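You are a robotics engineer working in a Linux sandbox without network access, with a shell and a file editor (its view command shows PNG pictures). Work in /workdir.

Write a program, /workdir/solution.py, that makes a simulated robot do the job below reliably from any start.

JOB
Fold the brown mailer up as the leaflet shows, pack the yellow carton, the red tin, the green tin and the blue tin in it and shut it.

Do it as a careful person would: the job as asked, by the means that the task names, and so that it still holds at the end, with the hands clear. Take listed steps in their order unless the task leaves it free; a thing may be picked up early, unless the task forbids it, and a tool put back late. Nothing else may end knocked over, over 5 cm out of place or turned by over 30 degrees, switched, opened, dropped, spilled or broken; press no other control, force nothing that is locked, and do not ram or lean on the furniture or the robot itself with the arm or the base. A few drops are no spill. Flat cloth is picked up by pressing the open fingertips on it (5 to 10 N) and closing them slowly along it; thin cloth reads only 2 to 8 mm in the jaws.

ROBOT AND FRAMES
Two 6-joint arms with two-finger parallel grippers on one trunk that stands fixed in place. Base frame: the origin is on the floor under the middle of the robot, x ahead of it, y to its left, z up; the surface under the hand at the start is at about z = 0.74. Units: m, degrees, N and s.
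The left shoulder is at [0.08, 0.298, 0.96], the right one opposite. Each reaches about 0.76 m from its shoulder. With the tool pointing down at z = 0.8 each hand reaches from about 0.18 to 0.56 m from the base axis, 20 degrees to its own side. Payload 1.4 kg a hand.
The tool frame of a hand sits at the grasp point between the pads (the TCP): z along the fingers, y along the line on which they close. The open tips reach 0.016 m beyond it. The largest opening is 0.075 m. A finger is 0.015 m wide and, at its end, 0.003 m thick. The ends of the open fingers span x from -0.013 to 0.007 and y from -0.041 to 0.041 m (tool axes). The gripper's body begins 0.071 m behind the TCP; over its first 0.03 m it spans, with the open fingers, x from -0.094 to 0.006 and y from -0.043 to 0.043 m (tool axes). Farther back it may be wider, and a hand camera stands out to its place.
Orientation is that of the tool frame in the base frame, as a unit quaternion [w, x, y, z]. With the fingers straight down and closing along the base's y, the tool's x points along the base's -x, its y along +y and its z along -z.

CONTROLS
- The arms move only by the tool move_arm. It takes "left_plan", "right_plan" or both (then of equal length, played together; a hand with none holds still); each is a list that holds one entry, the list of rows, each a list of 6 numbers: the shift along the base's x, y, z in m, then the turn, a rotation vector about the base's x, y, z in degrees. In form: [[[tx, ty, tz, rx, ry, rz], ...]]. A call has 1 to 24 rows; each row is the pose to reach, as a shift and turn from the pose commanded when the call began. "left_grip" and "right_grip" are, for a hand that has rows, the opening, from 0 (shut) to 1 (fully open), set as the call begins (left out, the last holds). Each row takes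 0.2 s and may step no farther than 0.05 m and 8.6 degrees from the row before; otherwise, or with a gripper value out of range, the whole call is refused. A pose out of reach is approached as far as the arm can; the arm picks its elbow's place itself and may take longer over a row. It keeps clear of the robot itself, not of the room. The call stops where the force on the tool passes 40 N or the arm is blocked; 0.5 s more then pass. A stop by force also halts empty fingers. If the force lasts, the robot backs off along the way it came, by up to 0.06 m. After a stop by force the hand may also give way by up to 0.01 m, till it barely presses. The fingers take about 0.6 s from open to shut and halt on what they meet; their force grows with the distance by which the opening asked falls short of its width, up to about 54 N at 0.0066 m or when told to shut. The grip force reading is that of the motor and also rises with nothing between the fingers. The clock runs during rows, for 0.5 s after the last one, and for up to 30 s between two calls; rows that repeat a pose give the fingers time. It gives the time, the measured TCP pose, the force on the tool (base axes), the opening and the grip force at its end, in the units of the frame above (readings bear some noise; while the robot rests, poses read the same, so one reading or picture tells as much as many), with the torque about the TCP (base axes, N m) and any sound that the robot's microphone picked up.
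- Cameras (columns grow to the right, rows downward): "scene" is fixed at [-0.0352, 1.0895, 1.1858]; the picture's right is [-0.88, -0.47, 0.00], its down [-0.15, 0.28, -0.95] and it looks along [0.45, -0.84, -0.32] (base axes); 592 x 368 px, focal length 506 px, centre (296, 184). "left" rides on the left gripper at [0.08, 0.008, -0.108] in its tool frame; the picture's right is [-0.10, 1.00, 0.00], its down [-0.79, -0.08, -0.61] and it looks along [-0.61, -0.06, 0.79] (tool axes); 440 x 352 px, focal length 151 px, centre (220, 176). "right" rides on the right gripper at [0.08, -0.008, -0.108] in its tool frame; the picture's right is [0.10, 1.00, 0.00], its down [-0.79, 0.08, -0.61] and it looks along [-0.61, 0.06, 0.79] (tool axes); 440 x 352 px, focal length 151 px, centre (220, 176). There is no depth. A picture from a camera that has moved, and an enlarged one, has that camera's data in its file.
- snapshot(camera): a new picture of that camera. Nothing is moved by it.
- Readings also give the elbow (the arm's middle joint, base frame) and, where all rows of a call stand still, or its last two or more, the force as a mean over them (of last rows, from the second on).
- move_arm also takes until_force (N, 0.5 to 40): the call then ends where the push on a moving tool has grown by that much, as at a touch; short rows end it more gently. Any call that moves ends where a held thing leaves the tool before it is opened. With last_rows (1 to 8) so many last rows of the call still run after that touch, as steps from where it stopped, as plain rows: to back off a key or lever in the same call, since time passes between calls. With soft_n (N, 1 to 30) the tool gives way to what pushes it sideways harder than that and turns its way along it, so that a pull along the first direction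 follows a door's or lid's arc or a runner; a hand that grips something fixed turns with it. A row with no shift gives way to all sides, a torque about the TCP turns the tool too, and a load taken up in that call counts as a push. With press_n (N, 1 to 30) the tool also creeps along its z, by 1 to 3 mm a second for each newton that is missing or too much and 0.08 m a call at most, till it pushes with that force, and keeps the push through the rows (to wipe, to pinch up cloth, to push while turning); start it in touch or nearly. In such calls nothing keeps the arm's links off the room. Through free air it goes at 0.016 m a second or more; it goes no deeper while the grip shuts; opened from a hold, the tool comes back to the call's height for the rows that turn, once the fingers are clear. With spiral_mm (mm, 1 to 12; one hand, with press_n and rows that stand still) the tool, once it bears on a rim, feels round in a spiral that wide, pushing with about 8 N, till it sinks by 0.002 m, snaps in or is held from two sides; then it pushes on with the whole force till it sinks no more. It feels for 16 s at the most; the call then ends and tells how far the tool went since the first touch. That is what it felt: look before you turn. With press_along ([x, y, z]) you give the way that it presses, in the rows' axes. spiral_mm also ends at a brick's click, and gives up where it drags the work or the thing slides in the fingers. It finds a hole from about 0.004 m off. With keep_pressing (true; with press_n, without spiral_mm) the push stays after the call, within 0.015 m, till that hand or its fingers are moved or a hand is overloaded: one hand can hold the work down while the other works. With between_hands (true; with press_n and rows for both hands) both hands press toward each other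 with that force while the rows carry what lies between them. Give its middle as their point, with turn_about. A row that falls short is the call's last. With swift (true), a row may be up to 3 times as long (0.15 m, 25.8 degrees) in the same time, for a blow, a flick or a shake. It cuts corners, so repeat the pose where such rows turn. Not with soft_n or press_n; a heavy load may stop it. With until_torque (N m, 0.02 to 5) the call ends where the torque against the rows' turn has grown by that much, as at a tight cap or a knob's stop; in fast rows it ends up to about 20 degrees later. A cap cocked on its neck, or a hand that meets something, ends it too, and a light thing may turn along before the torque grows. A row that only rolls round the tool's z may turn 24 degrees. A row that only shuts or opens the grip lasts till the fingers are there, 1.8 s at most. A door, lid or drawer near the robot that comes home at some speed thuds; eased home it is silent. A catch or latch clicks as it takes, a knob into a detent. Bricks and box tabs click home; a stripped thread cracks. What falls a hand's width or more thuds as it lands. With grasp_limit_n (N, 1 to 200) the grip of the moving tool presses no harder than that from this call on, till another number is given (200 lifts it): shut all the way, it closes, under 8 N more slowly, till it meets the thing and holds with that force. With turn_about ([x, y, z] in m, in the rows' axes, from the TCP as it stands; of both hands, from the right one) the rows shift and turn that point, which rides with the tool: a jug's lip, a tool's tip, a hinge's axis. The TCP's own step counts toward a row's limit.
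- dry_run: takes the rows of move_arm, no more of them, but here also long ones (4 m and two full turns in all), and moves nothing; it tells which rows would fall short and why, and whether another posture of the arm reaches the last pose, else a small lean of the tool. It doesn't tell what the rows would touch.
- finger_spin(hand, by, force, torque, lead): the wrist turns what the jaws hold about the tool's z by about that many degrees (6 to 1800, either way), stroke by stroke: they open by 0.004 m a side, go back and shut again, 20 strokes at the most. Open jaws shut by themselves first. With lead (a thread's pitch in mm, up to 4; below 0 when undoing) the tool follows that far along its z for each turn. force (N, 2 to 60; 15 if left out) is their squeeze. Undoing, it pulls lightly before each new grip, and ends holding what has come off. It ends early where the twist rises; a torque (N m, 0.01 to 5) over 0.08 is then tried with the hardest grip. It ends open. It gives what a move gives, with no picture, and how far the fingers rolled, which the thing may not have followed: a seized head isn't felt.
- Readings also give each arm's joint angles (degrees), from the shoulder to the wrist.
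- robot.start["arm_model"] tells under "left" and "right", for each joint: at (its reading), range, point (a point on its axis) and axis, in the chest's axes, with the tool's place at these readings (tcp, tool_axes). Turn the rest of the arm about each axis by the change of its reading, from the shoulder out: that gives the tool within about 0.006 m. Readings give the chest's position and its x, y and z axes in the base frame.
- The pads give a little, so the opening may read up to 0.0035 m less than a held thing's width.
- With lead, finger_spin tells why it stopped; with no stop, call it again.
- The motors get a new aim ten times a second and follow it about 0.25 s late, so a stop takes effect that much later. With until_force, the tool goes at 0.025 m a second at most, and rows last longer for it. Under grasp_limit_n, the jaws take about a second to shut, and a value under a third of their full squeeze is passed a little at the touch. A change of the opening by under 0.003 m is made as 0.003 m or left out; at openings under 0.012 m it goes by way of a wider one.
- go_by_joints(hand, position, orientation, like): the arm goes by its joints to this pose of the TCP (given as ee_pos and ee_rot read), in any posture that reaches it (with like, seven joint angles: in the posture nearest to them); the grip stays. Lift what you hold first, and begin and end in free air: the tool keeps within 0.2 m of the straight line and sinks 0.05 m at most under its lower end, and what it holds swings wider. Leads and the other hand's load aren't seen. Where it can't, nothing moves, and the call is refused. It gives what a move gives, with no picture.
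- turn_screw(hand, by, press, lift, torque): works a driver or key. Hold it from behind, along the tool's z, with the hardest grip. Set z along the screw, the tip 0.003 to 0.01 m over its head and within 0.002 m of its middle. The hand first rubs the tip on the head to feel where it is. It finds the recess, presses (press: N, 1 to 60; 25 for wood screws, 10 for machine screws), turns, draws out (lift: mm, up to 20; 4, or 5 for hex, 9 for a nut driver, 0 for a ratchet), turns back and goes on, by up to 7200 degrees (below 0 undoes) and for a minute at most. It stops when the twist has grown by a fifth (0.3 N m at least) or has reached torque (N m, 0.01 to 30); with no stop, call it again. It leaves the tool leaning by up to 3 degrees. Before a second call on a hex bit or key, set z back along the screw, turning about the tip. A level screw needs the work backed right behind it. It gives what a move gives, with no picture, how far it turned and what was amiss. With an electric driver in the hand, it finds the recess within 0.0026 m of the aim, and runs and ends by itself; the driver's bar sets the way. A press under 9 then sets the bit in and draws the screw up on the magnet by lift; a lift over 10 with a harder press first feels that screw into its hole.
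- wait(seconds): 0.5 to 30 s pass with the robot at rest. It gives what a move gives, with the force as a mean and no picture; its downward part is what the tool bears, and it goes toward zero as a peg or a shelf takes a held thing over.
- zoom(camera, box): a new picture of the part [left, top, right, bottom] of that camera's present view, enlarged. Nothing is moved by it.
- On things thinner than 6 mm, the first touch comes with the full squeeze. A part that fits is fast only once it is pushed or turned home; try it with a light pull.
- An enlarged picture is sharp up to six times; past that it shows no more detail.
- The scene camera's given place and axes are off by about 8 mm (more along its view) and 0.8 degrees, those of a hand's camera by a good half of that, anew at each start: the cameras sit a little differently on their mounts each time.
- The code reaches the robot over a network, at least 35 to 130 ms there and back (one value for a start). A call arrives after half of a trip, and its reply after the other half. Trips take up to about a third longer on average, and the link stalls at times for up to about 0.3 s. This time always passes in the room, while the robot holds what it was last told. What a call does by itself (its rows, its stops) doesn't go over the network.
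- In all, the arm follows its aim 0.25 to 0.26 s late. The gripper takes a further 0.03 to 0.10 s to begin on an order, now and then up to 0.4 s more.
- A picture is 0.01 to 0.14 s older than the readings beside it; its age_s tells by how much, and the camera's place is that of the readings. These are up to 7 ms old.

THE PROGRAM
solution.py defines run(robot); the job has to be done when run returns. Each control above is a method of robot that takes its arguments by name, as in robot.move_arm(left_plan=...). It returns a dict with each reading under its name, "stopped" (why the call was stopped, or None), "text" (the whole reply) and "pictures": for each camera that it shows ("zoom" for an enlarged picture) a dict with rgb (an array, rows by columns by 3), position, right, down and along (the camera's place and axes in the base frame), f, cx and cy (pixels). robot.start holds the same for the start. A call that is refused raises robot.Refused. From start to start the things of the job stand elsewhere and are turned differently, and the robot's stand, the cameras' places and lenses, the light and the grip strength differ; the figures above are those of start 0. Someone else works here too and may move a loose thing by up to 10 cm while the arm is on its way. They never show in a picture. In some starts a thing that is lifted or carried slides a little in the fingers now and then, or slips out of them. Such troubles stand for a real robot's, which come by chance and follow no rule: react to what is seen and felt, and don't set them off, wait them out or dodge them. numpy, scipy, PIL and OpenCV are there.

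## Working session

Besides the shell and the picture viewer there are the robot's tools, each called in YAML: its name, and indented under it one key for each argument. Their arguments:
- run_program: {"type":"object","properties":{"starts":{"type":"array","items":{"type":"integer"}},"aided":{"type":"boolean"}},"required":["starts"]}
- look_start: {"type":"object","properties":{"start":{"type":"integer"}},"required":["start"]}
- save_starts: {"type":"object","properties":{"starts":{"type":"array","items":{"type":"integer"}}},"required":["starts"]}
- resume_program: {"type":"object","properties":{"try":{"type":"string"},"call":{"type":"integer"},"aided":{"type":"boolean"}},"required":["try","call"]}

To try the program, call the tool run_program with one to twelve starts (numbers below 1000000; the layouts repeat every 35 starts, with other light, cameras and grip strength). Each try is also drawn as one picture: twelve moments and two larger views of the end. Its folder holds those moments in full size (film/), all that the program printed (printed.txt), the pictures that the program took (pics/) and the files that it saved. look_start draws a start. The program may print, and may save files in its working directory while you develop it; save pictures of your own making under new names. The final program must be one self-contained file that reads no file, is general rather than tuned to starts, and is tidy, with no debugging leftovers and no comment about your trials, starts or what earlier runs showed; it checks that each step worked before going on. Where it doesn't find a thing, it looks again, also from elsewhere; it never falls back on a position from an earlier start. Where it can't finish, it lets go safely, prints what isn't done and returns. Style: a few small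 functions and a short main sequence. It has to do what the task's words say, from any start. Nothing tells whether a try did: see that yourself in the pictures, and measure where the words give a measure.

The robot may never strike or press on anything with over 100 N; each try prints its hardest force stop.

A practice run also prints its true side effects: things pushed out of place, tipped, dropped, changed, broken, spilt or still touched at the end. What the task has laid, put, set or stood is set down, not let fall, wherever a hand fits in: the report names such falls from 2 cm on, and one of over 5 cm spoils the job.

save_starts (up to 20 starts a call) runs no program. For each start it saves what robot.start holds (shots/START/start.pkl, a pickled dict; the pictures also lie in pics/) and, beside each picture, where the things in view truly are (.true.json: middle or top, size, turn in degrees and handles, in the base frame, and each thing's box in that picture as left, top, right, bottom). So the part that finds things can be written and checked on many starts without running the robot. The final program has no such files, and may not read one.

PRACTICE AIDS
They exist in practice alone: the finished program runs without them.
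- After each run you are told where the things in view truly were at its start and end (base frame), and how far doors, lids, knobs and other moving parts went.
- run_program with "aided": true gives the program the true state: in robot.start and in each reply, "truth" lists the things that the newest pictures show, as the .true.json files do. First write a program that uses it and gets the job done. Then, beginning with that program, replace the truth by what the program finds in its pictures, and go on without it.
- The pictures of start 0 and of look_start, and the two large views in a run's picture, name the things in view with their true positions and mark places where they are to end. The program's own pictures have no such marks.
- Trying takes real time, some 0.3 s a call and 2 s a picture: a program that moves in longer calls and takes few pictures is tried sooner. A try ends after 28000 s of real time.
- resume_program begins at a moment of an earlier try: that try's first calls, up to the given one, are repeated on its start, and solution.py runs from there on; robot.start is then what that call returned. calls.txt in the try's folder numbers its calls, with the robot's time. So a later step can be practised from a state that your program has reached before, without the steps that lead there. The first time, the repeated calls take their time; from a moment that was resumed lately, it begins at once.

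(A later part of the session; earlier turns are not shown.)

```bash
cd /workdir && ls && ls src dev && wc -l src/* dev/*.py && cat dev/mk.sh
```

```text
__pycache__
dev
pics
runs
shots
solution.py
src
start0
dev:
an.py
base.py
colors.py
colors2.py
crops.py
e1.py
e10.py
e11.py
e2.py
e3.py
e4.py
e5.py
e6.py
e7.py
e8.py
e9.py
flat.py
fr.py
fr2.py
harness.py
layouts.pkl
layouts.py
lib.py
mk.sh
rig0.py
sheet.py
t.py
t2.py
tr.py

src:
10_geometry.py
20_mailer.py
30_vision.py
40_arm.py
50_cell.py
60_calibrate.py
70_strokes.py
75_goods.py
80_folding.py
   172 src/10_geometry.py
   113 src/20_mailer.py
   215 src/30_vision.py
   124 src/40_arm.py
   159 src/50_cell.py
   113 src/60_calibrate.py
   163 src/70_strokes.py
    60 src/75_goods.py
   202 src/80_folding.py
    19 dev/an.py
   117 dev/base.py
    23 dev/colors.py
     9 dev/colors2.py
    17 dev/crops.py
    20 dev/e1.py
    18 dev/e10.py
    42 dev/e11.py
    42 dev/e2.py
    33 dev/e3.py
    42 dev/e4.py
    19 dev/e5.py
    15 dev/e6.py
    23 dev/e7.py
     8 dev/e8.py
    20 dev/e9.py
    35 dev/flat.py
    35 dev/fr.py
    32 dev/fr2.py
   121 dev/harness.py
    18 dev/layouts.py
    34 dev/lib.py
    65 dev/rig0.py
    18 dev/sheet.py
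    11 dev/t.py
     8 dev/t2.py
    10 dev/tr.py
  2175 total
#!/bin/bash
cd /workdir; cat src/[1-8]*.py dev/harness.py dev/${1:-e1}.py > solution.py; python3 -m py_compile solution.py
```

```bash
cd /workdir && cat src/10_geometry.py src/20_mailer.py
```

```text
import itertools

import cv2
import numpy as np
from scipy.ndimage import map_coordinates
from scipy.optimize import least_squares
from scipy.spatial.transform import Rotation

SIDE = {'left': 1, 'right': -1}
OTHER = {'left': 'right', 'right': 'left'}
TABLE = 0.74
X, Y, Z = np.eye(3)


class Failed(Exception):
    """A step could not be done."""


# ---------------------------------------------------------------- geometry

def unit(v):
    v = np.asarray(v, float)
    return v / np.maximum(np.linalg.norm(v, axis=-1, keepdims=True), 1e-12)


def dot(a, b):
    return (a * b).sum(-1)


def sind(deg):
    return np.sin(np.radians(deg))


def cosd(deg):
    return np.cos(np.radians(deg))


def angle(y, x):
    return np.degrees(np.arctan2(y, x))


def rot(axis, deg):
    return Rotation.from_rotvec(unit(axis) * np.radians(deg)).as_matrix()


def rotvec(R):
    return Rotation.from_matrix(R).as_rotvec(degrees=True)


def pose(p=(0, 0, 0), R=np.eye(3)):
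    p, R = np.asarray(p, float), np.asarray(R, float)
    T = np.zeros(np.broadcast_shapes(p.shape[:-1], R.shape[:-2]) + (4, 4))
    T[..., :3, :3], T[..., :3, 3], T[..., 3, 3] = R, p, 1
    return T


def small(x):
    """A pose from a shift in mm and a rotation vector in degrees."""
    return pose(np.asarray(x[:3]) / 1000, cv2.Rodrigues(np.radians(np.asarray(x[3:6], float)))[0])


def inv(T):
    R = np.swapaxes(T[..., :3, :3], -1, -2)
    return pose(-(R @ T[..., :3, 3:])[..., 0], R)


def apply(T, points):
    return np.asarray(points, float) @ T[:3, :3].T + T[:3, 3]


def turn_about(point, axis, deg):
    R = cv2.Rodrigues(unit(axis) * np.radians(deg))[0]
    return pose(point - R @ point, R)


def offset(A, B):
    """Shift (m) and turn (degrees) that lead from pose A to pose B."""
    return np.r_[B[:3, 3] - A[:3, 3], rotvec(B[:3, :3] @ A[:3, :3].T)]


def shifted(A, step):
    return pose(A[:3, 3] + step[:3], cv2.Rodrigues(np.radians(step[3:]))[0] @ A[:3, :3])


def distance(A, B):
    step = offset(A, B)
    return np.linalg.norm(step[:3]), np.linalg.norm(step[3:])


def moved(poses, shift):
    return pose(shift) @ poses


def blend(A, B, share):
    return shifted(A, offset(A, B) * share)


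def in_steps(rows, shift, turn):
    """Rows of poses (one for each hand) that lead from the first of these rows through the others in short steps."""
    steps = []
    for last, row in zip(rows, rows[1:]):
        count = int(np.max([np.divide(distance(A, B), (shift, turn)) for A, B in zip(last, row)])) + 1
        steps += [[blend(A, B, (i + 1) / count) for A, B in zip(last, row)] for i in range(count)]
    return np.array(steps)


def on_table(x, y, yaw):
    return pose([x, y, TABLE], rot(Z, yaw))


def axes(z, x_hint):
    z = unit(z)
    x = unit(x_hint - z * dot(z, x_hint)[..., None])
    return np.stack([x, np.cross(z, x), z], -1)


def leaning(lean, toward, spin=0):
    """Fingers down, with the hand leaning toward a compass angle; without spin, one finger lies over the other."""
    back = cosd(toward) * X + sind(toward) * Y
    return axes(-sind(lean) * back - cosd(lean) * Z, np.cross(Z, back)) @ rot(Z, spin)


DOWN = axes(-Z, -X)


# ---------------------------------------------------------------- arm kinematics

UPPER_ARM, FOREARM, FOREARM_BEND, WRIST_LINK = 0.264, 0.2522, 13.78, 0.074
WRIST = np.array([-0.0441, 0, -0.1665])
JOINT_RANGE = np.array([[-148, 173], [-88, 118], [30, 175], [-88, 88], [2, 178], [-118, 118]], float)


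def arm_plane(side, swing):
    heading = -side * swing[..., None]
    return cosd(heading) * X + sind(heading) * Y, cosd(heading) * Y - sind(heading) * X


def forward(side, q):
    """Tool pose, and shoulder, elbow, wrist joint and wrist centre, for joint angles q."""
    out, across = arm_plane(side, q[..., 0])
    pitch = np.cumsum(q[..., 1:4], -1) - [0, FOREARM_BEND, 0]
    links = [sind(pitch[..., i, None]) * out + cosd(pitch[..., i, None]) * Z for i in range(3)]
    joints = [np.array([0.06, 0.3 * side, 0.96]) + 0.02 * out]
    for link, length in zip(links, (UPPER_ARM, FOREARM, WRIST_LINK)):
        joints.append(joints[-1] + length * link)
    z = sind(q[..., 4, None]) * links[2] - side * cosd(q[..., 4, None]) * across
    level = np.cross(across, links[2])
    R = axes(z, cosd(q[..., 5, None]) * level - side * sind(q[..., 5, None]) * np.cross(z, level))
    return pose(joints[-1] - R @ WRIST, R), np.stack(joints, -2)


def inverse(side, T):
    """Joint angles for tool poses T; out of reach shows as an elbow angle below its range."""
    x, z = T[..., :3, 0], T[..., :3, 2]
    wrist = T[..., :3, 3] + T[..., :3, :3] @ WRIST - [0.06, 0.3 * side, 0.96]
    swing = -side * angle(wrist[..., 1], wrist[..., 0])
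    out, across = arm_plane(side, np.asarray(swing))
    link = unit(z - across * dot(z, across)[..., None])
    level = np.cross(across, link)
    joint = wrist - WRIST_LINK * link - 0.02 * out
    bend = (dot(joint, joint) - UPPER_ARM ** 2 - FOREARM ** 2) / (2 * UPPER_ARM * FOREARM)
    elbow = np.degrees(np.arccos(np.clip(bend, -1, 1)))
    lift = angle(dot(joint, out), joint[..., 2]) - angle(FOREARM * sind(elbow), UPPER_ARM + FOREARM * cosd(elbow))
    elbow = elbow + FOREARM_BEND
    pitch = angle(dot(link, out), link[..., 2]) % 360
    return np.stack([swing, lift, elbow, pitch - lift - elbow, angle(dot(z, link), -side * dot(z, across)),
                     angle(-side * dot(x, np.cross(z, level)), dot(x, level))], -1)


def joint_room(q):
    """Degrees left to the nearest joint limit."""
    return np.minimum(q - JOINT_RANGE[:, 0], JOINT_RANGE[:, 1] - q).min(-1)


# ---------------------------------------------------------------- the mailer as a tree of hinged panels

CARD = 0.0028


class Panel:
    """A convex piece of the flat blank (mm; x runs from front to lid, y to the left), hinged along its first edge."""

    def __init__(self, parent, outline, creases=(0,), mirror=(1, 1)):
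        self.parent, self.creases = parent, creases
        self.outline = np.c_[np.array(outline) * mirror / 1000, np.full(len(outline), CARD / 2)]
        self.edges = np.roll(self.outline, -1, 0) - self.outline
        normals = unit(np.cross(self.edges, Z))
        self.normals = normals * np.sign(dot(normals, self.outline - self.outline.mean(0)))[:, None]
        self.hinge = self.outline[:2].mean(0)
        self.out = -self.normals[0]
        self.axis = np.cross(self.out, Z)

    def beyond(self, points):
        """How far points of the flat blank lie outside the outline (negative within)."""
        return (points @ self.normals.T - dot(self.normals, self.outline)).max(-1)


def blank():
    wall = [(64, -100), (64, 100), (128.6, 100), (128.6, -100)]
    ear = [(127.3, 100), (66.8, 100), (67.5, 157), (70, 160.3), (111.5, 160.3), (125.5, 134)]
    tuck = [(253.3, -88), (253.3, 88), (296, 88), (308.5, 82.5), (313.8, 70), (313.8, -70), (308.5, -82.5), (296, -88)]
    wing = [(248.7, 91.6), (130.5, 91.6), (140, 114.6), (160, 133.6), (185, 148.4), (229, 148.4)]
    panels = {
        'base': Panel(None, [(-64, -103.2), (-64, 103.2), (64, 103.2), (64, -103.2)], (0, 1, 2, 3)),
        'front': Panel('base', wall, (0, 1, 3), (-1, 1)),
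        'back': Panel('base', wall, (0, 1, 2, 3)),
        'lid': Panel('back', [(128.6, -91.6), (128.6, 91.6), (253.3, 91.6), (253.3, -91.6)], (0, 1, 2, 3)),
        'tuck': Panel('lid', tuck)}
    for name, s in SIDE.items():
        panels.update({
            name + ' front ear': Panel('front', ear, mirror=(-1, s)),
            name + ' back ear': Panel('back', ear, mirror=(1, s)),
            name + ' wing': Panel('lid', wing, mirror=(1, s)),
            name + ' outer': Panel('base', [(-65.3, 103.2), (65.3, 103.2), (65.3, 168.3), (-65.3, 168.3)], (0, 2), (1, s)),
            name + ' top': Panel(name + ' outer', [(-62, 168.3), (62, 168.3), (62, 175.2), (-62, 175.2)], (0, 2), (1, s)),
            name + ' inner': Panel(name + ' top', [(-61.7, 175.2), (61.7, 175.2), (58.8, 238.5), (-58.8, 238.5)],
                                   mirror=(1, s))})
    return panels


PANELS = blank()
HINGES = list(PANELS)[1:]


def lineage(name):
    return [name] + lineage(PANELS[name].parent) if name != 'base' else []


class Mailer:
    """Where the mailer stands and how far each crease is folded (degrees)."""

    def __init__(self, place, angles=None):
        self.place = place
        self.angles = dict.fromkeys(HINGES, 0.0) | (angles or {})
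        self.frames = {'base': place}
        for name in HINGES:
            panel = PANELS[name]
            self.frames[name] = self.frames[panel.parent] @ turn_about(panel.hinge, panel.axis, self.angles[name])

    def folded(self, angles):
        return Mailer(self.place, self.angles | angles)

    def point(self, name, along, out, above=0.0):
        """A point of a panel: along its hinge, out from it, and above its inner face."""
        panel = PANELS[name]
        return apply(self.frames[name], panel.hinge + along * np.abs(panel.axis) + out * panel.out + above * Z)

    def way(self, name, vector):
        return self.frames[name][:3, :3] @ vector

    def clearance(self, points, names=PANELS):
        """Distance from the points to the nearest of these panels."""
        least = np.full(points.shape[:-1], np.inf)
        for name in names:
            local = apply(inv(self.frames[name]), points)
            least = np.minimum(least, np.hypot(np.maximum(PANELS[name].beyond(local), 0), local[..., 2] - CARD / 2))
        return least - CARD / 2

    def hits(self, eye, points):
        """For each panel, where rays from the eye meet it: 1 at the given points, infinite for a miss."""
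        shares = []
        for name, panel in PANELS.items():
            back = inv(self.frames[name])
            start, ray = apply(back, eye), (points - eye) @ back[:3, :3].T
            share = (CARD / 2 - start[2]) / (ray[:, 2] + 1e-12)
            shares.append(np.where((share > 0) & (panel.beyond(start + share[:, None] * ray) < 0), share, np.inf))
        return np.array(shares).T


def edge_samples():
    """Points along all panel edges: panel number, place, outward normal, and whether the edge is a crease."""
    rows = []
    for number, panel in enumerate(PANELS.values()):
        for i, (start, edge, normal) in enumerate(zip(panel.outline, panel.edges, panel.normals)):
            length = np.linalg.norm(edge)
            for step in np.arange(0.004, length - 0.003, 0.004):
                p = start + edge * step / length
                notch, tab = p[0] < -0.128 and abs(p[1]) < 0.013, abs(p[1]) > 0.238 and 0.019 < abs(p[0]) < 0.05
                if not notch and not tab:
                    rows.append((number, p, normal, i in panel.creases))
    return [np.array(column) for column in zip(*rows)]


EDGE_PANEL, EDGE_POINT, EDGE_NORMAL, EDGE_CREASE = edge_samples()
CARRIES = np.array([[hinge in lineage(name) for hinge in HINGES] for name in PANELS])
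```

```bash
cd /workdir && cat src/30_vision.py
```

```text
# ---------------------------------------------------------------- seeing the mailer

def stated_pose(picture):
    R = Rotation.from_matrix(np.array([picture['right'], picture['down'], picture['along']]).T).as_matrix()
    return pose(picture['position'], R)


class View:
    """A picture, the best guess of its camera's pose, and the doubt of that guess (mm, degrees)."""

    def __init__(self, picture, camera=None, doubt=(15, 4)):
        self.guess = self.camera = stated_pose(picture) if camera is None else camera
        self.doubt = np.repeat(doubt, 3)
        self.f, self.centre = picture['f'], np.array([picture['cx'], picture['cy']]) - 0.5
        self.rgb = cv2.GaussianBlur(picture['rgb'].astype(np.float32), (0, 0), 0.7)
        red, _, blue = np.moveaxis(self.rgb, -1, 0)
        self.warmth = (red - blue) / (red + blue + 10)
        self.tone = red - 0.5 * blue

    def project(self, points):
        local = apply(inv(self.camera), points)
        return self.f * local[..., :2] / np.maximum(local[..., 2:], 1e-3) + self.centre

    def rays(self, pixels):
        flat = (np.asarray(pixels, float) - self.centre) / self.f
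        return np.concatenate([flat, np.ones_like(flat[..., :1])], -1) @ self.camera[:3, :3].T

    def on_level(self, pixels, height):
        rays = self.rays(pixels)
        return self.camera[:3, 3] + rays * (height - self.camera[2, 3]) / np.minimum(rays[..., 2:], -1e-3)

    @staticmethod
    def sample(image, pixels, outside=np.nan):
        return map_coordinates(image, [pixels[..., 1], pixels[..., 0]], order=1, cval=outside)


def outline_in(view, mailer):
    """The mailer's edge points that stand against the background in this view, with their normals in the picture."""
    frames, eye = np.array(list(mailer.frames.values()))[EDGE_PANEL], view.camera[:3, 3]
    points = (frames[:, :3, :3] @ EDGE_POINT[..., None])[..., 0] + frames[:, :3, 3]
    out, face = (frames[:, :3, :3] @ EDGE_NORMAL[..., None])[..., 0], frames[:, :3, 2]
    across = unit(np.cross(np.cross(out, face), points - eye))
    across *= np.sign(dot(across, out))[:, None]
    points = points + CARD / 2 * np.where(EDGE_CREASE[:, None], across, face * np.sign(dot(face, eye - points))[:, None])
    pixels = view.project(points)
    good = (apply(inv(view.camera), points)[:, 2] > 0.03) & np.isfinite(view.sample(view.tone, pixels))
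    good[good] = np.isinf(mailer.hits(eye, (points + 0.002 * across)[good]).min(1))
    good[good] = np.isfinite(mailer.hits(eye, (points - 0.004 * across)[good]).min(1))
    along = unit(view.project(points + 0.001 * np.cross(out, face)) - pixels)
    normals = along[:, ::-1] * [1, -1]
    normals *= np.sign(dot(normals, view.project(points + 0.001 * across) - pixels))[:, None]
    return points[good], normals[good], EDGE_PANEL[good]


def edge_misses(view, points, normals, reach):
    """How far along its normal the edge of the card lies from each point (pixels; not a number where none shows)."""
    steps = np.linspace(-reach, reach, 61)
    line = view.project(points)[:, None] + steps[:, None] * normals[:, None]

    def read(image, shift):
        return view.sample(image, line + shift * normals[:, None])

    card_ends = (read(view.warmth, -3) > 0.1) & (read(view.warmth, 4) < -0.06)
    drop = np.nan_to_num(np.where(card_ends, read(view.tone, -1) - read(view.tone, 1), 0))
    best = (drop * (1 - 0.3 * (steps / reach) ** 2)).argmax(1)
    return np.where((drop.max(1) > 10) & (best > 0) & (best < 60), steps[best], np.nan)


def edge_rows(view, mailer, reach):
    """Misses of the outline, and how they change with the mailer's place, its creases and the camera's pose."""
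    points, normals, panels = outline_in(view, mailer)
    misses = edge_misses(view, points, normals, reach)
    points, normals, panels, misses = (a[np.isfinite(misses)] for a in (points, normals, panels, misses))
    local = apply(inv(view.camera), points)
    pull = np.c_[normals, -dot(normals, local[:, :2]) / local[:, 2]] * view.f / local[:, 2:] @ view.camera[:3, :3].T

    def turning(centre, axis):
        return np.radians(dot(pull, np.cross(axis, points - centre)))

    columns = [pull[:, 0] / 1000, pull[:, 1] / 1000, turning(mailer.place[:3, 3], Z)]
    columns += [turning(mailer.point(name, 0, 0), mailer.way(name, PANELS[name].axis)) * CARRIES[panels, i]
                for i, name in enumerate(HINGES)]
    camera = np.c_[-pull / 1000, np.array([-turning(view.camera[:3, 3], axis) for axis in (X, Y, Z)]).T]
    return misses, np.array(columns).T, camera


def fit_mailer(views, guess, loose=None, slide=(5, 2), reaches=(16, 16, 10, 10, 6, 4, 3, 3)):
    """Fit the mailer and the cameras to the edges in the views.

    loose gives the doubt of crease angles (degrees), slide that of the place (mm, degrees).
    Returns the mailer, with the doubt that is left and the number of edge points that agree.
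    """
    doubt = np.r_[slide[0], slide[0], slide[1], [(loose or {}).get(name, 0.01) for name in HINGES],
                  np.ravel([view.doubt for view in views])]
    own, x, mailer = 3 + len(HINGES), np.zeros(len(doubt)), guess
    for reach in reaches:
        firmness, push, agree = np.diag(doubt ** -2.0), -x / doubt ** 2, 0
        for i, view in enumerate(views):
            misses, shape, camera = edge_rows(view, mailer, reach)
            rows = np.zeros((len(misses), len(x)))
            rows[:, :own], rows[:, own + 6 * i:own + 6 * i + 6] = shape, camera
            scatter, step = max(reach / 4, 0.6), np.zeros(len(x))
            for _ in range(4):
                weights = 0.3 / (scatter ** 2 + (misses - rows @ step) ** 2)
                step = np.linalg.solve(np.diag(doubt ** -2.0) + rows.T * weights @ rows, rows.T @ (weights * misses))
            firmness, push = firmness + rows.T * weights @ rows, push + rows.T @ (weights * misses)
            agree += (np.abs(misses) < 1).sum()
        x += np.linalg.solve(firmness, push)
        mailer = Mailer(shifted(guess.place, np.r_[x[:2] / 1000, 0, 0, 0, x[2]]),
                        {name: guess.angles[name] + change for name, change in zip(HINGES, x[3:])})
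        for view, change in zip(views, x[own:].reshape(-1, 6)):
            view.camera = shifted(view.guess, np.r_[change[:3] / 1000, change[3:]])
    left = np.sqrt(np.diag(np.linalg.inv(firmness)))
    mailer.doubt, mailer.agree = dict(zip(['x', 'y', 'yaw'] + HINGES, left)), agree
    return mailer


CELL = 0.005
GRID = np.stack(np.meshgrid(np.arange(-0.3, 1.3, CELL), np.arange(-0.9, 1.0, CELL), TABLE, indexing='ij'), -1)[:, :, 0]


def around(reach):
    span = np.arange(-reach, reach + 1) * CELL
    return np.stack(np.meshgrid(span, span, 0, indexing='ij'), -1)[:, :, 0]


def match_shape(evidence, shape, yaws):
    """The place on the table at which a shape best matches a map of it, and the share that matches."""
    half, found = len(shape) // 2, (-np.inf,)
    for yaw in yaws:
        turned = cv2.warpAffine(shape.astype(np.float32), cv2.getRotationMatrix2D((half, half), float(yaw), 1), shape.shape)
        _, score, _, (j, i) = cv2.minMaxLoc(cv2.matchTemplate(evidence.astype(np.float32), turned, cv2.TM_CCORR))
        found = max(found, (score, *GRID[i + half, j + half, :2], yaw))
    return on_table(*found[1:]), found[0] / np.abs(shape).sum()


def find_blank(views, yaws=np.arange(-180, 180, 4)):
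    """Rough place of the flat blank: the best match of its shape with brown on blue in the views."""
    warmths = [view.sample(view.warmth, view.project(GRID), 0) for view in views]
    beyond = np.min([panel.beyond(around(68)) for panel in PANELS.values()], 0)
    place, share = match_shape(sum((warmth > 0.14) * 1.0 - (warmth < -0.1) for warmth in warmths),
                               np.where(beyond < 0.001, 1, np.where(beyond < 0.04, -1, 0)), yaws)
    return Mailer(place), share


# ---------------------------------------------------------------- seeing the leaflet and the goods

LEAFLET_WIDTH, LEAFLET_HEIGHT, LEAFLET_LEAN = 0.425, 0.27, 0.13
GOODS = {'yellow carton': (0.075, 0.04, 0.022), 'red tin': (0.048, 0.048, 0.02),
         'green tin': (0.048, 0.048, 0.02), 'blue tin': (0.048, 0.048, 0.02)}
COMPASS = np.array([(cosd(a), sind(a)) for a in range(0, 360, 15)])


def find_leaflet(view):
    """The pose of the leaflet's lower right corner, from where its white foot meets the blue table."""
    pixels = view.project(GRID)
    warmth, light = view.sample(view.warmth, pixels, np.nan), view.sample(view.rgb[..., 0], pixels, 0)
    table = (warmth < -0.07) & (light > 20)
    paper = (np.abs(warmth - 0.03) < 0.1) & (light > 1.5 * np.median(light[table]))
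    x, y, _ = np.moveaxis(around(60), -1, 0)
    strip = (np.abs(x) < 0.018) & (np.abs(y) < LEAFLET_WIDTH / 2 + 0.05)
    shape = strip * np.where((x > 0) & (np.abs(y) < LEAFLET_WIDTH / 2), 1.0, -1.0) * np.where(y < -0.16, 3, 1)
    place, _ = match_shape((paper * 1.0 - table) * (GRID[..., 0] < 0.8) * (GRID[..., 1] > 0), shape, np.arange(-50, 51, 2))
    return place @ pose(-LEAFLET_WIDTH / 2 * Y)


class Item:
    """One of the goods, with the pose of the middle of its foot."""

    def __init__(self, name, place):
        self.name, self.place, self.size, self.round = name, place, np.array(GOODS[name]), 'tin' in name

    def coloured(self):
        """Corners of the coloured part: all of the carton, or the lid of a tin."""
        rim = COMPASS if self.round else [(1, 1), (1, -1), (-1, -1), (-1, 1)]
        return np.array([(x / 2, y / 2, z) for x, y in rim for z in (0.6 * self.round, 0.97)]) * self.size

    def distance(self, points):
        local = apply(inv(self.place), points)
        beyond = np.abs(local - self.size * Z / 2) - self.size / 2
        if self.round:
            beyond[..., 0] = beyond[..., 1] = (np.hypot(local[..., 0], local[..., 1]) - self.size[0] / 2) / 2 ** 0.5
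        return np.linalg.norm(np.maximum(beyond, 0), axis=-1)


def colour_mask(view, name):
    red, green, blue = np.moveaxis(np.log(view.rgb + 8), -1, 0)
    red, blue = red - green, blue - green
    return {'yellow': (blue < -0.62) & (red < 0.35), 'red': (red > 0.48) & (blue > -0.35),
            'green': (red < -0.33) & (blue < -0.05), 'blue': (blue > 0.35) & (red < -0.1)}[name.split()[0]]


def find_item(view, name, height=TABLE):
    """The item that best fits a patch of its colour in the view, and how well (m); None where there is no such patch."""
    mask = colour_mask(view, name)
    count, labels = cv2.connectedComponents(cv2.dilate(mask.astype(np.uint8), np.ones((9, 9))))
    sizes = np.bincount(labels[mask], minlength=count)
    corners, fits = Item(name, np.eye(4)).coloured(), []
    for label in [label for label in np.argsort(-sizes)[:2] if sizes[label] >= 12]:
        pixels = np.argwhere(mask & (labels == label))[:, ::-1]
        extent, start = (pixels @ COMPASS.T).max(0) + 0.4, view.on_level(pixels.mean(0), height + 0.015)
        scale = apply(inv(view.camera), start)[2] / view.f

        def place(x):
            return pose([start[0] + x[0] / 1000, start[1] + x[1] / 1000, height], rot(Z, x[2]))

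        def misses(x):
            return np.r_[((view.project(apply(place(x), corners)) @ COMPASS.T).max(0) - extent) * scale * 1000, x[2] * 1e-4]

        for yaw in (0,) if 'tin' in name else (0, 45, 90, 135):
            fit = least_squares(misses, [0, 0, yaw], loss='soft_l1', f_scale=1.5, max_nfev=20)
            fits.append((np.abs(fit.fun).mean() / 1000 + scale / 2, Item(name, place(fit.x))))
    return min(fits, key=lambda fit: fit[0])[::-1] if fits else (None, np.inf)
```

```bash
cd /workdir && cat src/40_arm.py src/50_cell.py
```

```text
# ---------------------------------------------------------------- one arm: its true pose and the room it takes

TIP, TIP_HALF = np.array([-0.001, 0, 0.016]), np.array([0.008, 0.003, 0])
FULL_GAP = 0.075
SOFTNESS = np.array([0.12, 0.14, 0.22, 2.6, 2.8, 2.5])  # degrees that a joint gives way for each N m
MOST_LEAD = np.array([0.7, 0.8, 1.0, 4.5, 4.5, 3.0])


def finger_balls():
    """Balls (x, y, z, radius) that fill one finger, with its pad on y = 0."""
    balls = []
    for up, thick, wide in [(2, 4, 13), (6, 4, 17), (10, 4, 20), (15, 5, 25), (20, 5, 29), (26, 6, 34), (33, 8, 40),
                            (42, 12, 48), (53, 17, 60), (68, 22, 95)]:
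        count = int(np.ceil((wide - thick) / max(thick, 5))) + 1
        balls += [(x, max(thick / 2 - 1, 0), 16 - up, thick / 2) for x in np.linspace(6 - thick / 2, 6 - wide + thick / 2, count)]
    return np.array(balls) / 1000


FINGER = finger_balls()
HAND = np.array([(x, y, -76, 14) for x in (-8, -32, -56, -80) for y in (-26, 0, 26)]
                + [(-44, 0, z, 31) for z in (-105, -135, -165)] + [(-80, 0, -100, 16), (90, 0, -120, 22)]
                + [(x, 0, -120, 11) for x in (0, 20, 40, 60)]) / 1000


def hand_balls(gap):
    finger = FINGER + [0, gap / 2, 0, 0]
    return np.vstack([finger, finger * [1, -1, 1, 1], HAND])


class Arm:
    """The motors' readings of an arm, and the corrections that turn them into its true pose."""

    def __init__(self, name, start):
        self.name, self.side = name, SIDE[name]
        self.read(start)
        self.slacken()
        self.command = self.reading
        self.mount = inv(self.reading) @ stated_pose(start['pictures'][name])
        self.eye = self.mount
        self.errors = np.zeros(18)
        self.nudge = np.zeros(6)
        self.load = np.zeros((0, 4))

    def slacken(self):
        """Aim at where the arm is, with no push."""
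        self.goal, self.lead, self.push, self.push_at = self.q, np.zeros(6), np.zeros(3), TIP

    def read(self, reply):
        w, x, y, z = reply[self.name + '_ee_rot']
        self.reading = pose(reply[self.name + '_ee_pos'], Rotation.from_quat([x, y, z, w]).as_matrix())
        self.q = inverse(self.side, self.reading)
        self.gap = reply[self.name + '_finger_gap']
        self.force = np.array(reply[self.name + '_wrist_force'])
        self.torque = np.array(reply[self.name + '_wrist_torque'])

    def ends(self, errors):
        """Corrections at the shoulder and at the hand."""
        shoulder = pose([0.06, 0.3 * self.side, 0.96])
        return shoulder @ small(errors[6:12]) @ inv(shoulder), small(errors[12:]) @ self.mount @ inv(self.eye)

    def tool_at(self, q, errors=None):
        errors = self.errors if errors is None else errors
        base, hand = self.ends(errors)
        return pose(self.nudge[:3]) @ base @ forward(self.side, q + errors[:6])[0] @ hand

    def joints_for(self, tools):
        base, hand = self.ends(self.errors)
        return inverse(self.side, inv(base) @ pose(-self.nudge[:3]) @ tools @ inv(hand)) - self.errors[:6]

    @property
    def tool(self):
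        return self.tool_at(self.q)

    @property
    def aim(self):
        return self.tool_at(self.goal)

    @property
    def tip(self):
        return apply(self.tool, TIP)

    @property
    def camera(self):
        return self.tool @ self.eye

    def commands(self, q):
        """Poses to ask for, so that the soft joints stand at q while the hand exerts its push."""
        points = forward(self.side, q[:, None] + np.eye(7, 6) * 0.01)[0] @ np.r_[self.push_at, 1]
        torques = (points[:, :6, :3] - points[:, 6:, :3]) @ self.push / np.radians(0.01)
        return forward(self.side, q + self.lead + SOFTNESS * torques)[0]

    def balls(self, q, gap=None):
        """Centres and radii of balls that fill the hand and the arm at joint angles q."""
        tools, joints = self.tool_at(q), forward(self.side, q + self.errors[:6])[1]
        hand = np.vstack([hand_balls(self.gap if gap is None else gap), self.load])
        centres = [hand[:, :3] @ np.swapaxes(tools[..., :3, :3], -1, -2) + tools[..., None, :3, 3]]
        radii = [hand[:, 3]]
        for i, (count, radius) in enumerate([(4, 0.042), (7, 0.037), (2, 0.035)]):
            share = np.linspace(0 if i else 0.3, 1, count, endpoint=False)[:, None]
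            centres.append(joints[..., i, None, :] * (1 - share) + joints[..., i + 1, None, :] * share)
            radii.append([radius] * count)
        motor = unit(np.cross(joints[..., 3, :] - joints[..., 2, :], arm_plane(self.side, q[..., 0])[1]))
        centres.append((joints[..., 3, :] + 0.052 * motor)[..., None, :])
        return np.concatenate(centres, -2), np.concatenate(radii + [[0.038]])


def box_distance(points, low, high):
    return np.linalg.norm(np.maximum(np.maximum(np.array(low) - points, points - np.array(high)), 0), axis=-1)


def ball_gaps(first, second):
    """Least gap between each posture's balls and a second, fixed set of balls."""
    (centres, radii), (others, sizes) = first, second
    square = dot(centres, centres)[..., None] + dot(others, others) - 2 * centres @ others.T
    return (np.sqrt(np.maximum(square, 0)) - sizes - radii[:, None]).min((-1, -2))


def coarse(balls):
    """The same balls without most of the small ones in the fingers."""
    centres, radii = balls
    keep = (radii > 0.005) | (np.arange(len(radii)) % 4 == 0)
    return centres[..., keep, :], np.maximum(radii[keep], 0.006)


# ---------------------------------------------------------------- both arms in the room

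class Cell:
    """The robot and what it knows of the table."""

    def __init__(self, robot):
        self.robot = robot
        self.arms = {name: Arm(name, robot.start) for name in SIDE}
        self.scene = View(robot.start['pictures']['scene'], doubt=(8, 0.8))
        self.mailer, self.leaflet, self.items = None, None, {}
        self.random = np.random.default_rng(0)

    def other(self, arm):
        return self.arms[OTHER[arm.name]]

    def fixed_gaps(self, balls):
        """Least gap of each posture to the robot's plate and post, the leaflet and the things on the table."""
        centres, radii = balls
        gaps = np.minimum(box_distance(centres, (-0.08, -0.44, 0.8), (0.16, 0.44, 0.86)),
                          box_distance(centres, (-0.08, -0.03, 0.8), (-0.01, 0.03, 2))) - 0.02
        if self.leaflet is not None:
            x, y, z = np.moveaxis(apply(inv(self.leaflet), centres), -1, 0)
            face = (z * LEAFLET_LEAN - x * LEAFLET_HEIGHT) / np.hypot(LEAFLET_LEAN, LEAFLET_HEIGHT)
            gaps = np.minimum(gaps, np.max([face, -y, y - LEAFLET_WIDTH, z - LEAFLET_HEIGHT], 0) - 0.005)
        for item in self.items.values():
            gaps = np.minimum(gaps, item.distance(centres))
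        return (gaps - radii).min(-1)

    def gaps(self, arm, q, gap=None):
        """Least gap of each posture to anything, the table, the mailer and the other arm included."""
        centres, radii = balls = arm.balls(q, gap)
        other = self.other(arm)
        gaps = np.minimum(centres[..., 2] - TABLE, self.mailer.clearance(centres)) - radii
        return np.min([gaps.min(-1), self.fixed_gaps(balls), ball_gaps(coarse(balls), coarse(other.balls(other.q))) - 0.01], 0)

    def play(self, postures, grip=None, **options):
        """Send each arm's postures as rows. Returns why the arms stopped early, or None."""
        arms = list(postures)
        rows = np.stack([arm.commands(postures[arm]) for arm in arms], 1)
        steps = in_steps([[arm.command for arm in arms], *rows], 0.048, 8.3)
        if grip is not None:
            options |= {arm.name + '_grip': min(grip / FULL_GAP, 1) for arm in arms}
        for part in np.split(steps, range(24, len(steps), 24)):
            plans = {arm.name + '_plan': [[offset(arm.command, row).tolist() for row in part[:, i]]] for i, arm in enumerate(arms)}
            reply = self.robot.move_arm(**plans, **options)
            self.note(reply)
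            short = [arm for arm in self.arms.values() if reply['stopped'] or f'{arm.name} hand out of reach' in reply['text']]
            for arm, last in zip(arms, part[-1]):
                arm.command, arm.goal = last, postures[arm][-1]
            for arm in short:
                arm.command = arm.reading
                arm.slacken()
            if short:
                print('stopped:', reply['stopped'] or [line for line in reply['text'].split('\n') if 'out of reach' in line])
                return reply['stopped'] or 'out of reach'
        return None

    def note(self, reply):
        for arm in self.arms.values():
            arm.read(reply)

    def follow_both(self, ways, pace=0.008, rest=0, **options):
        """Move tools through true poses on straight lines, by pace a row."""
        rows = in_steps([[arm.aim for arm in ways], *zip(*ways.values())], pace, min(pace * 800, 7))
        rows = np.concatenate([rows] + [rows[-1:]] * rest)
        return self.play({arm: arm.joints_for(rows[:, i]) for i, arm in enumerate(ways)}, **options)

    def follow(self, arm, tools, **options):
        return self.follow_both({arm: tools}, **options)

    def make_up(self, arm, ways=1, most=1.0):
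        """Lead the soft joints by what they stay behind their aim, in these ways. Returns how far that is (m)."""
        miss = offset(arm.tool, arm.aim) * ways
        arm.lead = arm.lead + arm.joints_for(shifted(arm.tool, miss)) - arm.q
        arm.lead = arm.lead / max(np.abs(arm.lead / MOST_LEAD).max() / most, 1)
        return np.linalg.norm(miss[:3])

    def settle(self, arm, within=0.001):
        for _ in range(3):
            if distance(arm.aim, arm.tool)[0] < within:
                break
            self.make_up(arm, most=0.6)
            self.follow(arm, [arm.aim], rest=1)

    def shove(self, arm, tools, most=1.0, **options):
        """Follow poses against a springy load. Returns why the arm stopped early, or None."""
        for tool in tools:
            why = self.follow(arm, [tool], **options)
            if why:
                return why
            self.make_up(arm, most=most)
        return None

    def route(self, arm, goal, gap=None, room=0.02):
        """Postures that lead to the goal posture clear of everything, or None."""
        start = arm.q
        near = np.minimum(self.gaps(arm, np.array([start, goal]), gap) - 0.002, room)

        def line(a, b):
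            return np.linspace(a, b, int(np.abs(b - a).max() / 1.5) + 2)

        def free(a, b):
            q = line(a, b)
            need = np.min([near[i] + 0.001 * np.abs(q - end).max(1) for i, end in enumerate((start, goal))], 0)
            return all((self.gaps(arm, q[i::3], gap) >= np.minimum(need[i::3], room)).all() for i in range(min(3, len(q))))

        corners = search_route(start, goal, free, self.random)
        return corners and np.vstack([line(a, b)[1:] for a, b in zip(corners, corners[1:])])

    def travel(self, arm, tool, grip=None, exact=False):
        """Bring the tool to a true pose through free air."""
        goal = arm.joints_for(tool)
        for _ in range(3):
            joints = self.route(arm, goal, None if grip is None else max(grip, arm.gap))
            if joints is None:
                break
            arm.slacken()
            why = self.play({arm: np.vstack([joints[2::3], goal, goal])}, grip)
            if np.max(np.divide(distance(arm.command, arm.reading), (0.008, 2.2))) > 1:
                print('resync', arm.name, distance(arm.command, arm.reading))
                arm.command = arm.reading
            elif not why:
                return self.settle(arm) if exact else None
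        raise Failed(f'the {arm.name} hand finds no free way')

    def park(self, arm):
        self.travel(arm, pose([0.27, 0.36 * arm.side, 0.98], rot(Y, -10) @ DOWN))

    def view(self, arm, box=None, doubt=(1.5, 0.2)):
        if box is None:
            return View(self.robot.snapshot(camera=arm.name)['pictures'][arm.name], arm.camera, doubt)
        return View(self.robot.zoom(camera=arm.name, box=[int(b) for b in box])['pictures']['zoom'], arm.camera, doubt)


def search_route(start, goal, free, random):
    """Corners of a free way between two postures: two random trees grow till they meet."""
    if free(start, goal):
        return [start, goal]
    trees = [[[start]], [[goal]]]
    for turn in range(600):
        grown, facing = trees[turn % 2], trees[1 - turn % 2]
        aim = start + random.random() * (goal - start) + random.normal(0, 1, 6) * [25, 25, 25, 25, 20, 30]
        aim = np.clip(aim - [0, 15, 0, 0, 0, 0], JOINT_RANGE[:, 0] + [5, 5, 8, 5, 20, 5], JOINT_RANGE[:, 1] - 5)
        branch = min(grown, key=lambda way: np.linalg.norm(way[-1] - aim))
        step = branch[-1] + (aim - branch[-1]) * min(1, random.choice([8, 25, 50]) / np.linalg.norm(aim - branch[-1]))
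        if not free(branch[-1], step):
            continue
        grown.append(branch + [step])
        meeting = min(facing, key=lambda way: np.linalg.norm(way[-1] - step))
        if free(step, meeting[-1]):
            corners = (grown[-1] + meeting[::-1])[::1 - 2 * (turn % 2)]
            short = [0]
            while short[-1] < len(corners) - 1:
                short.append(next(j for j in range(len(corners) - 1, short[-1], -1)
                                  if j == short[-1] + 1 or free(corners[short[-1]], corners[j])))
            return [corners[i] for i in short]
    return None
```

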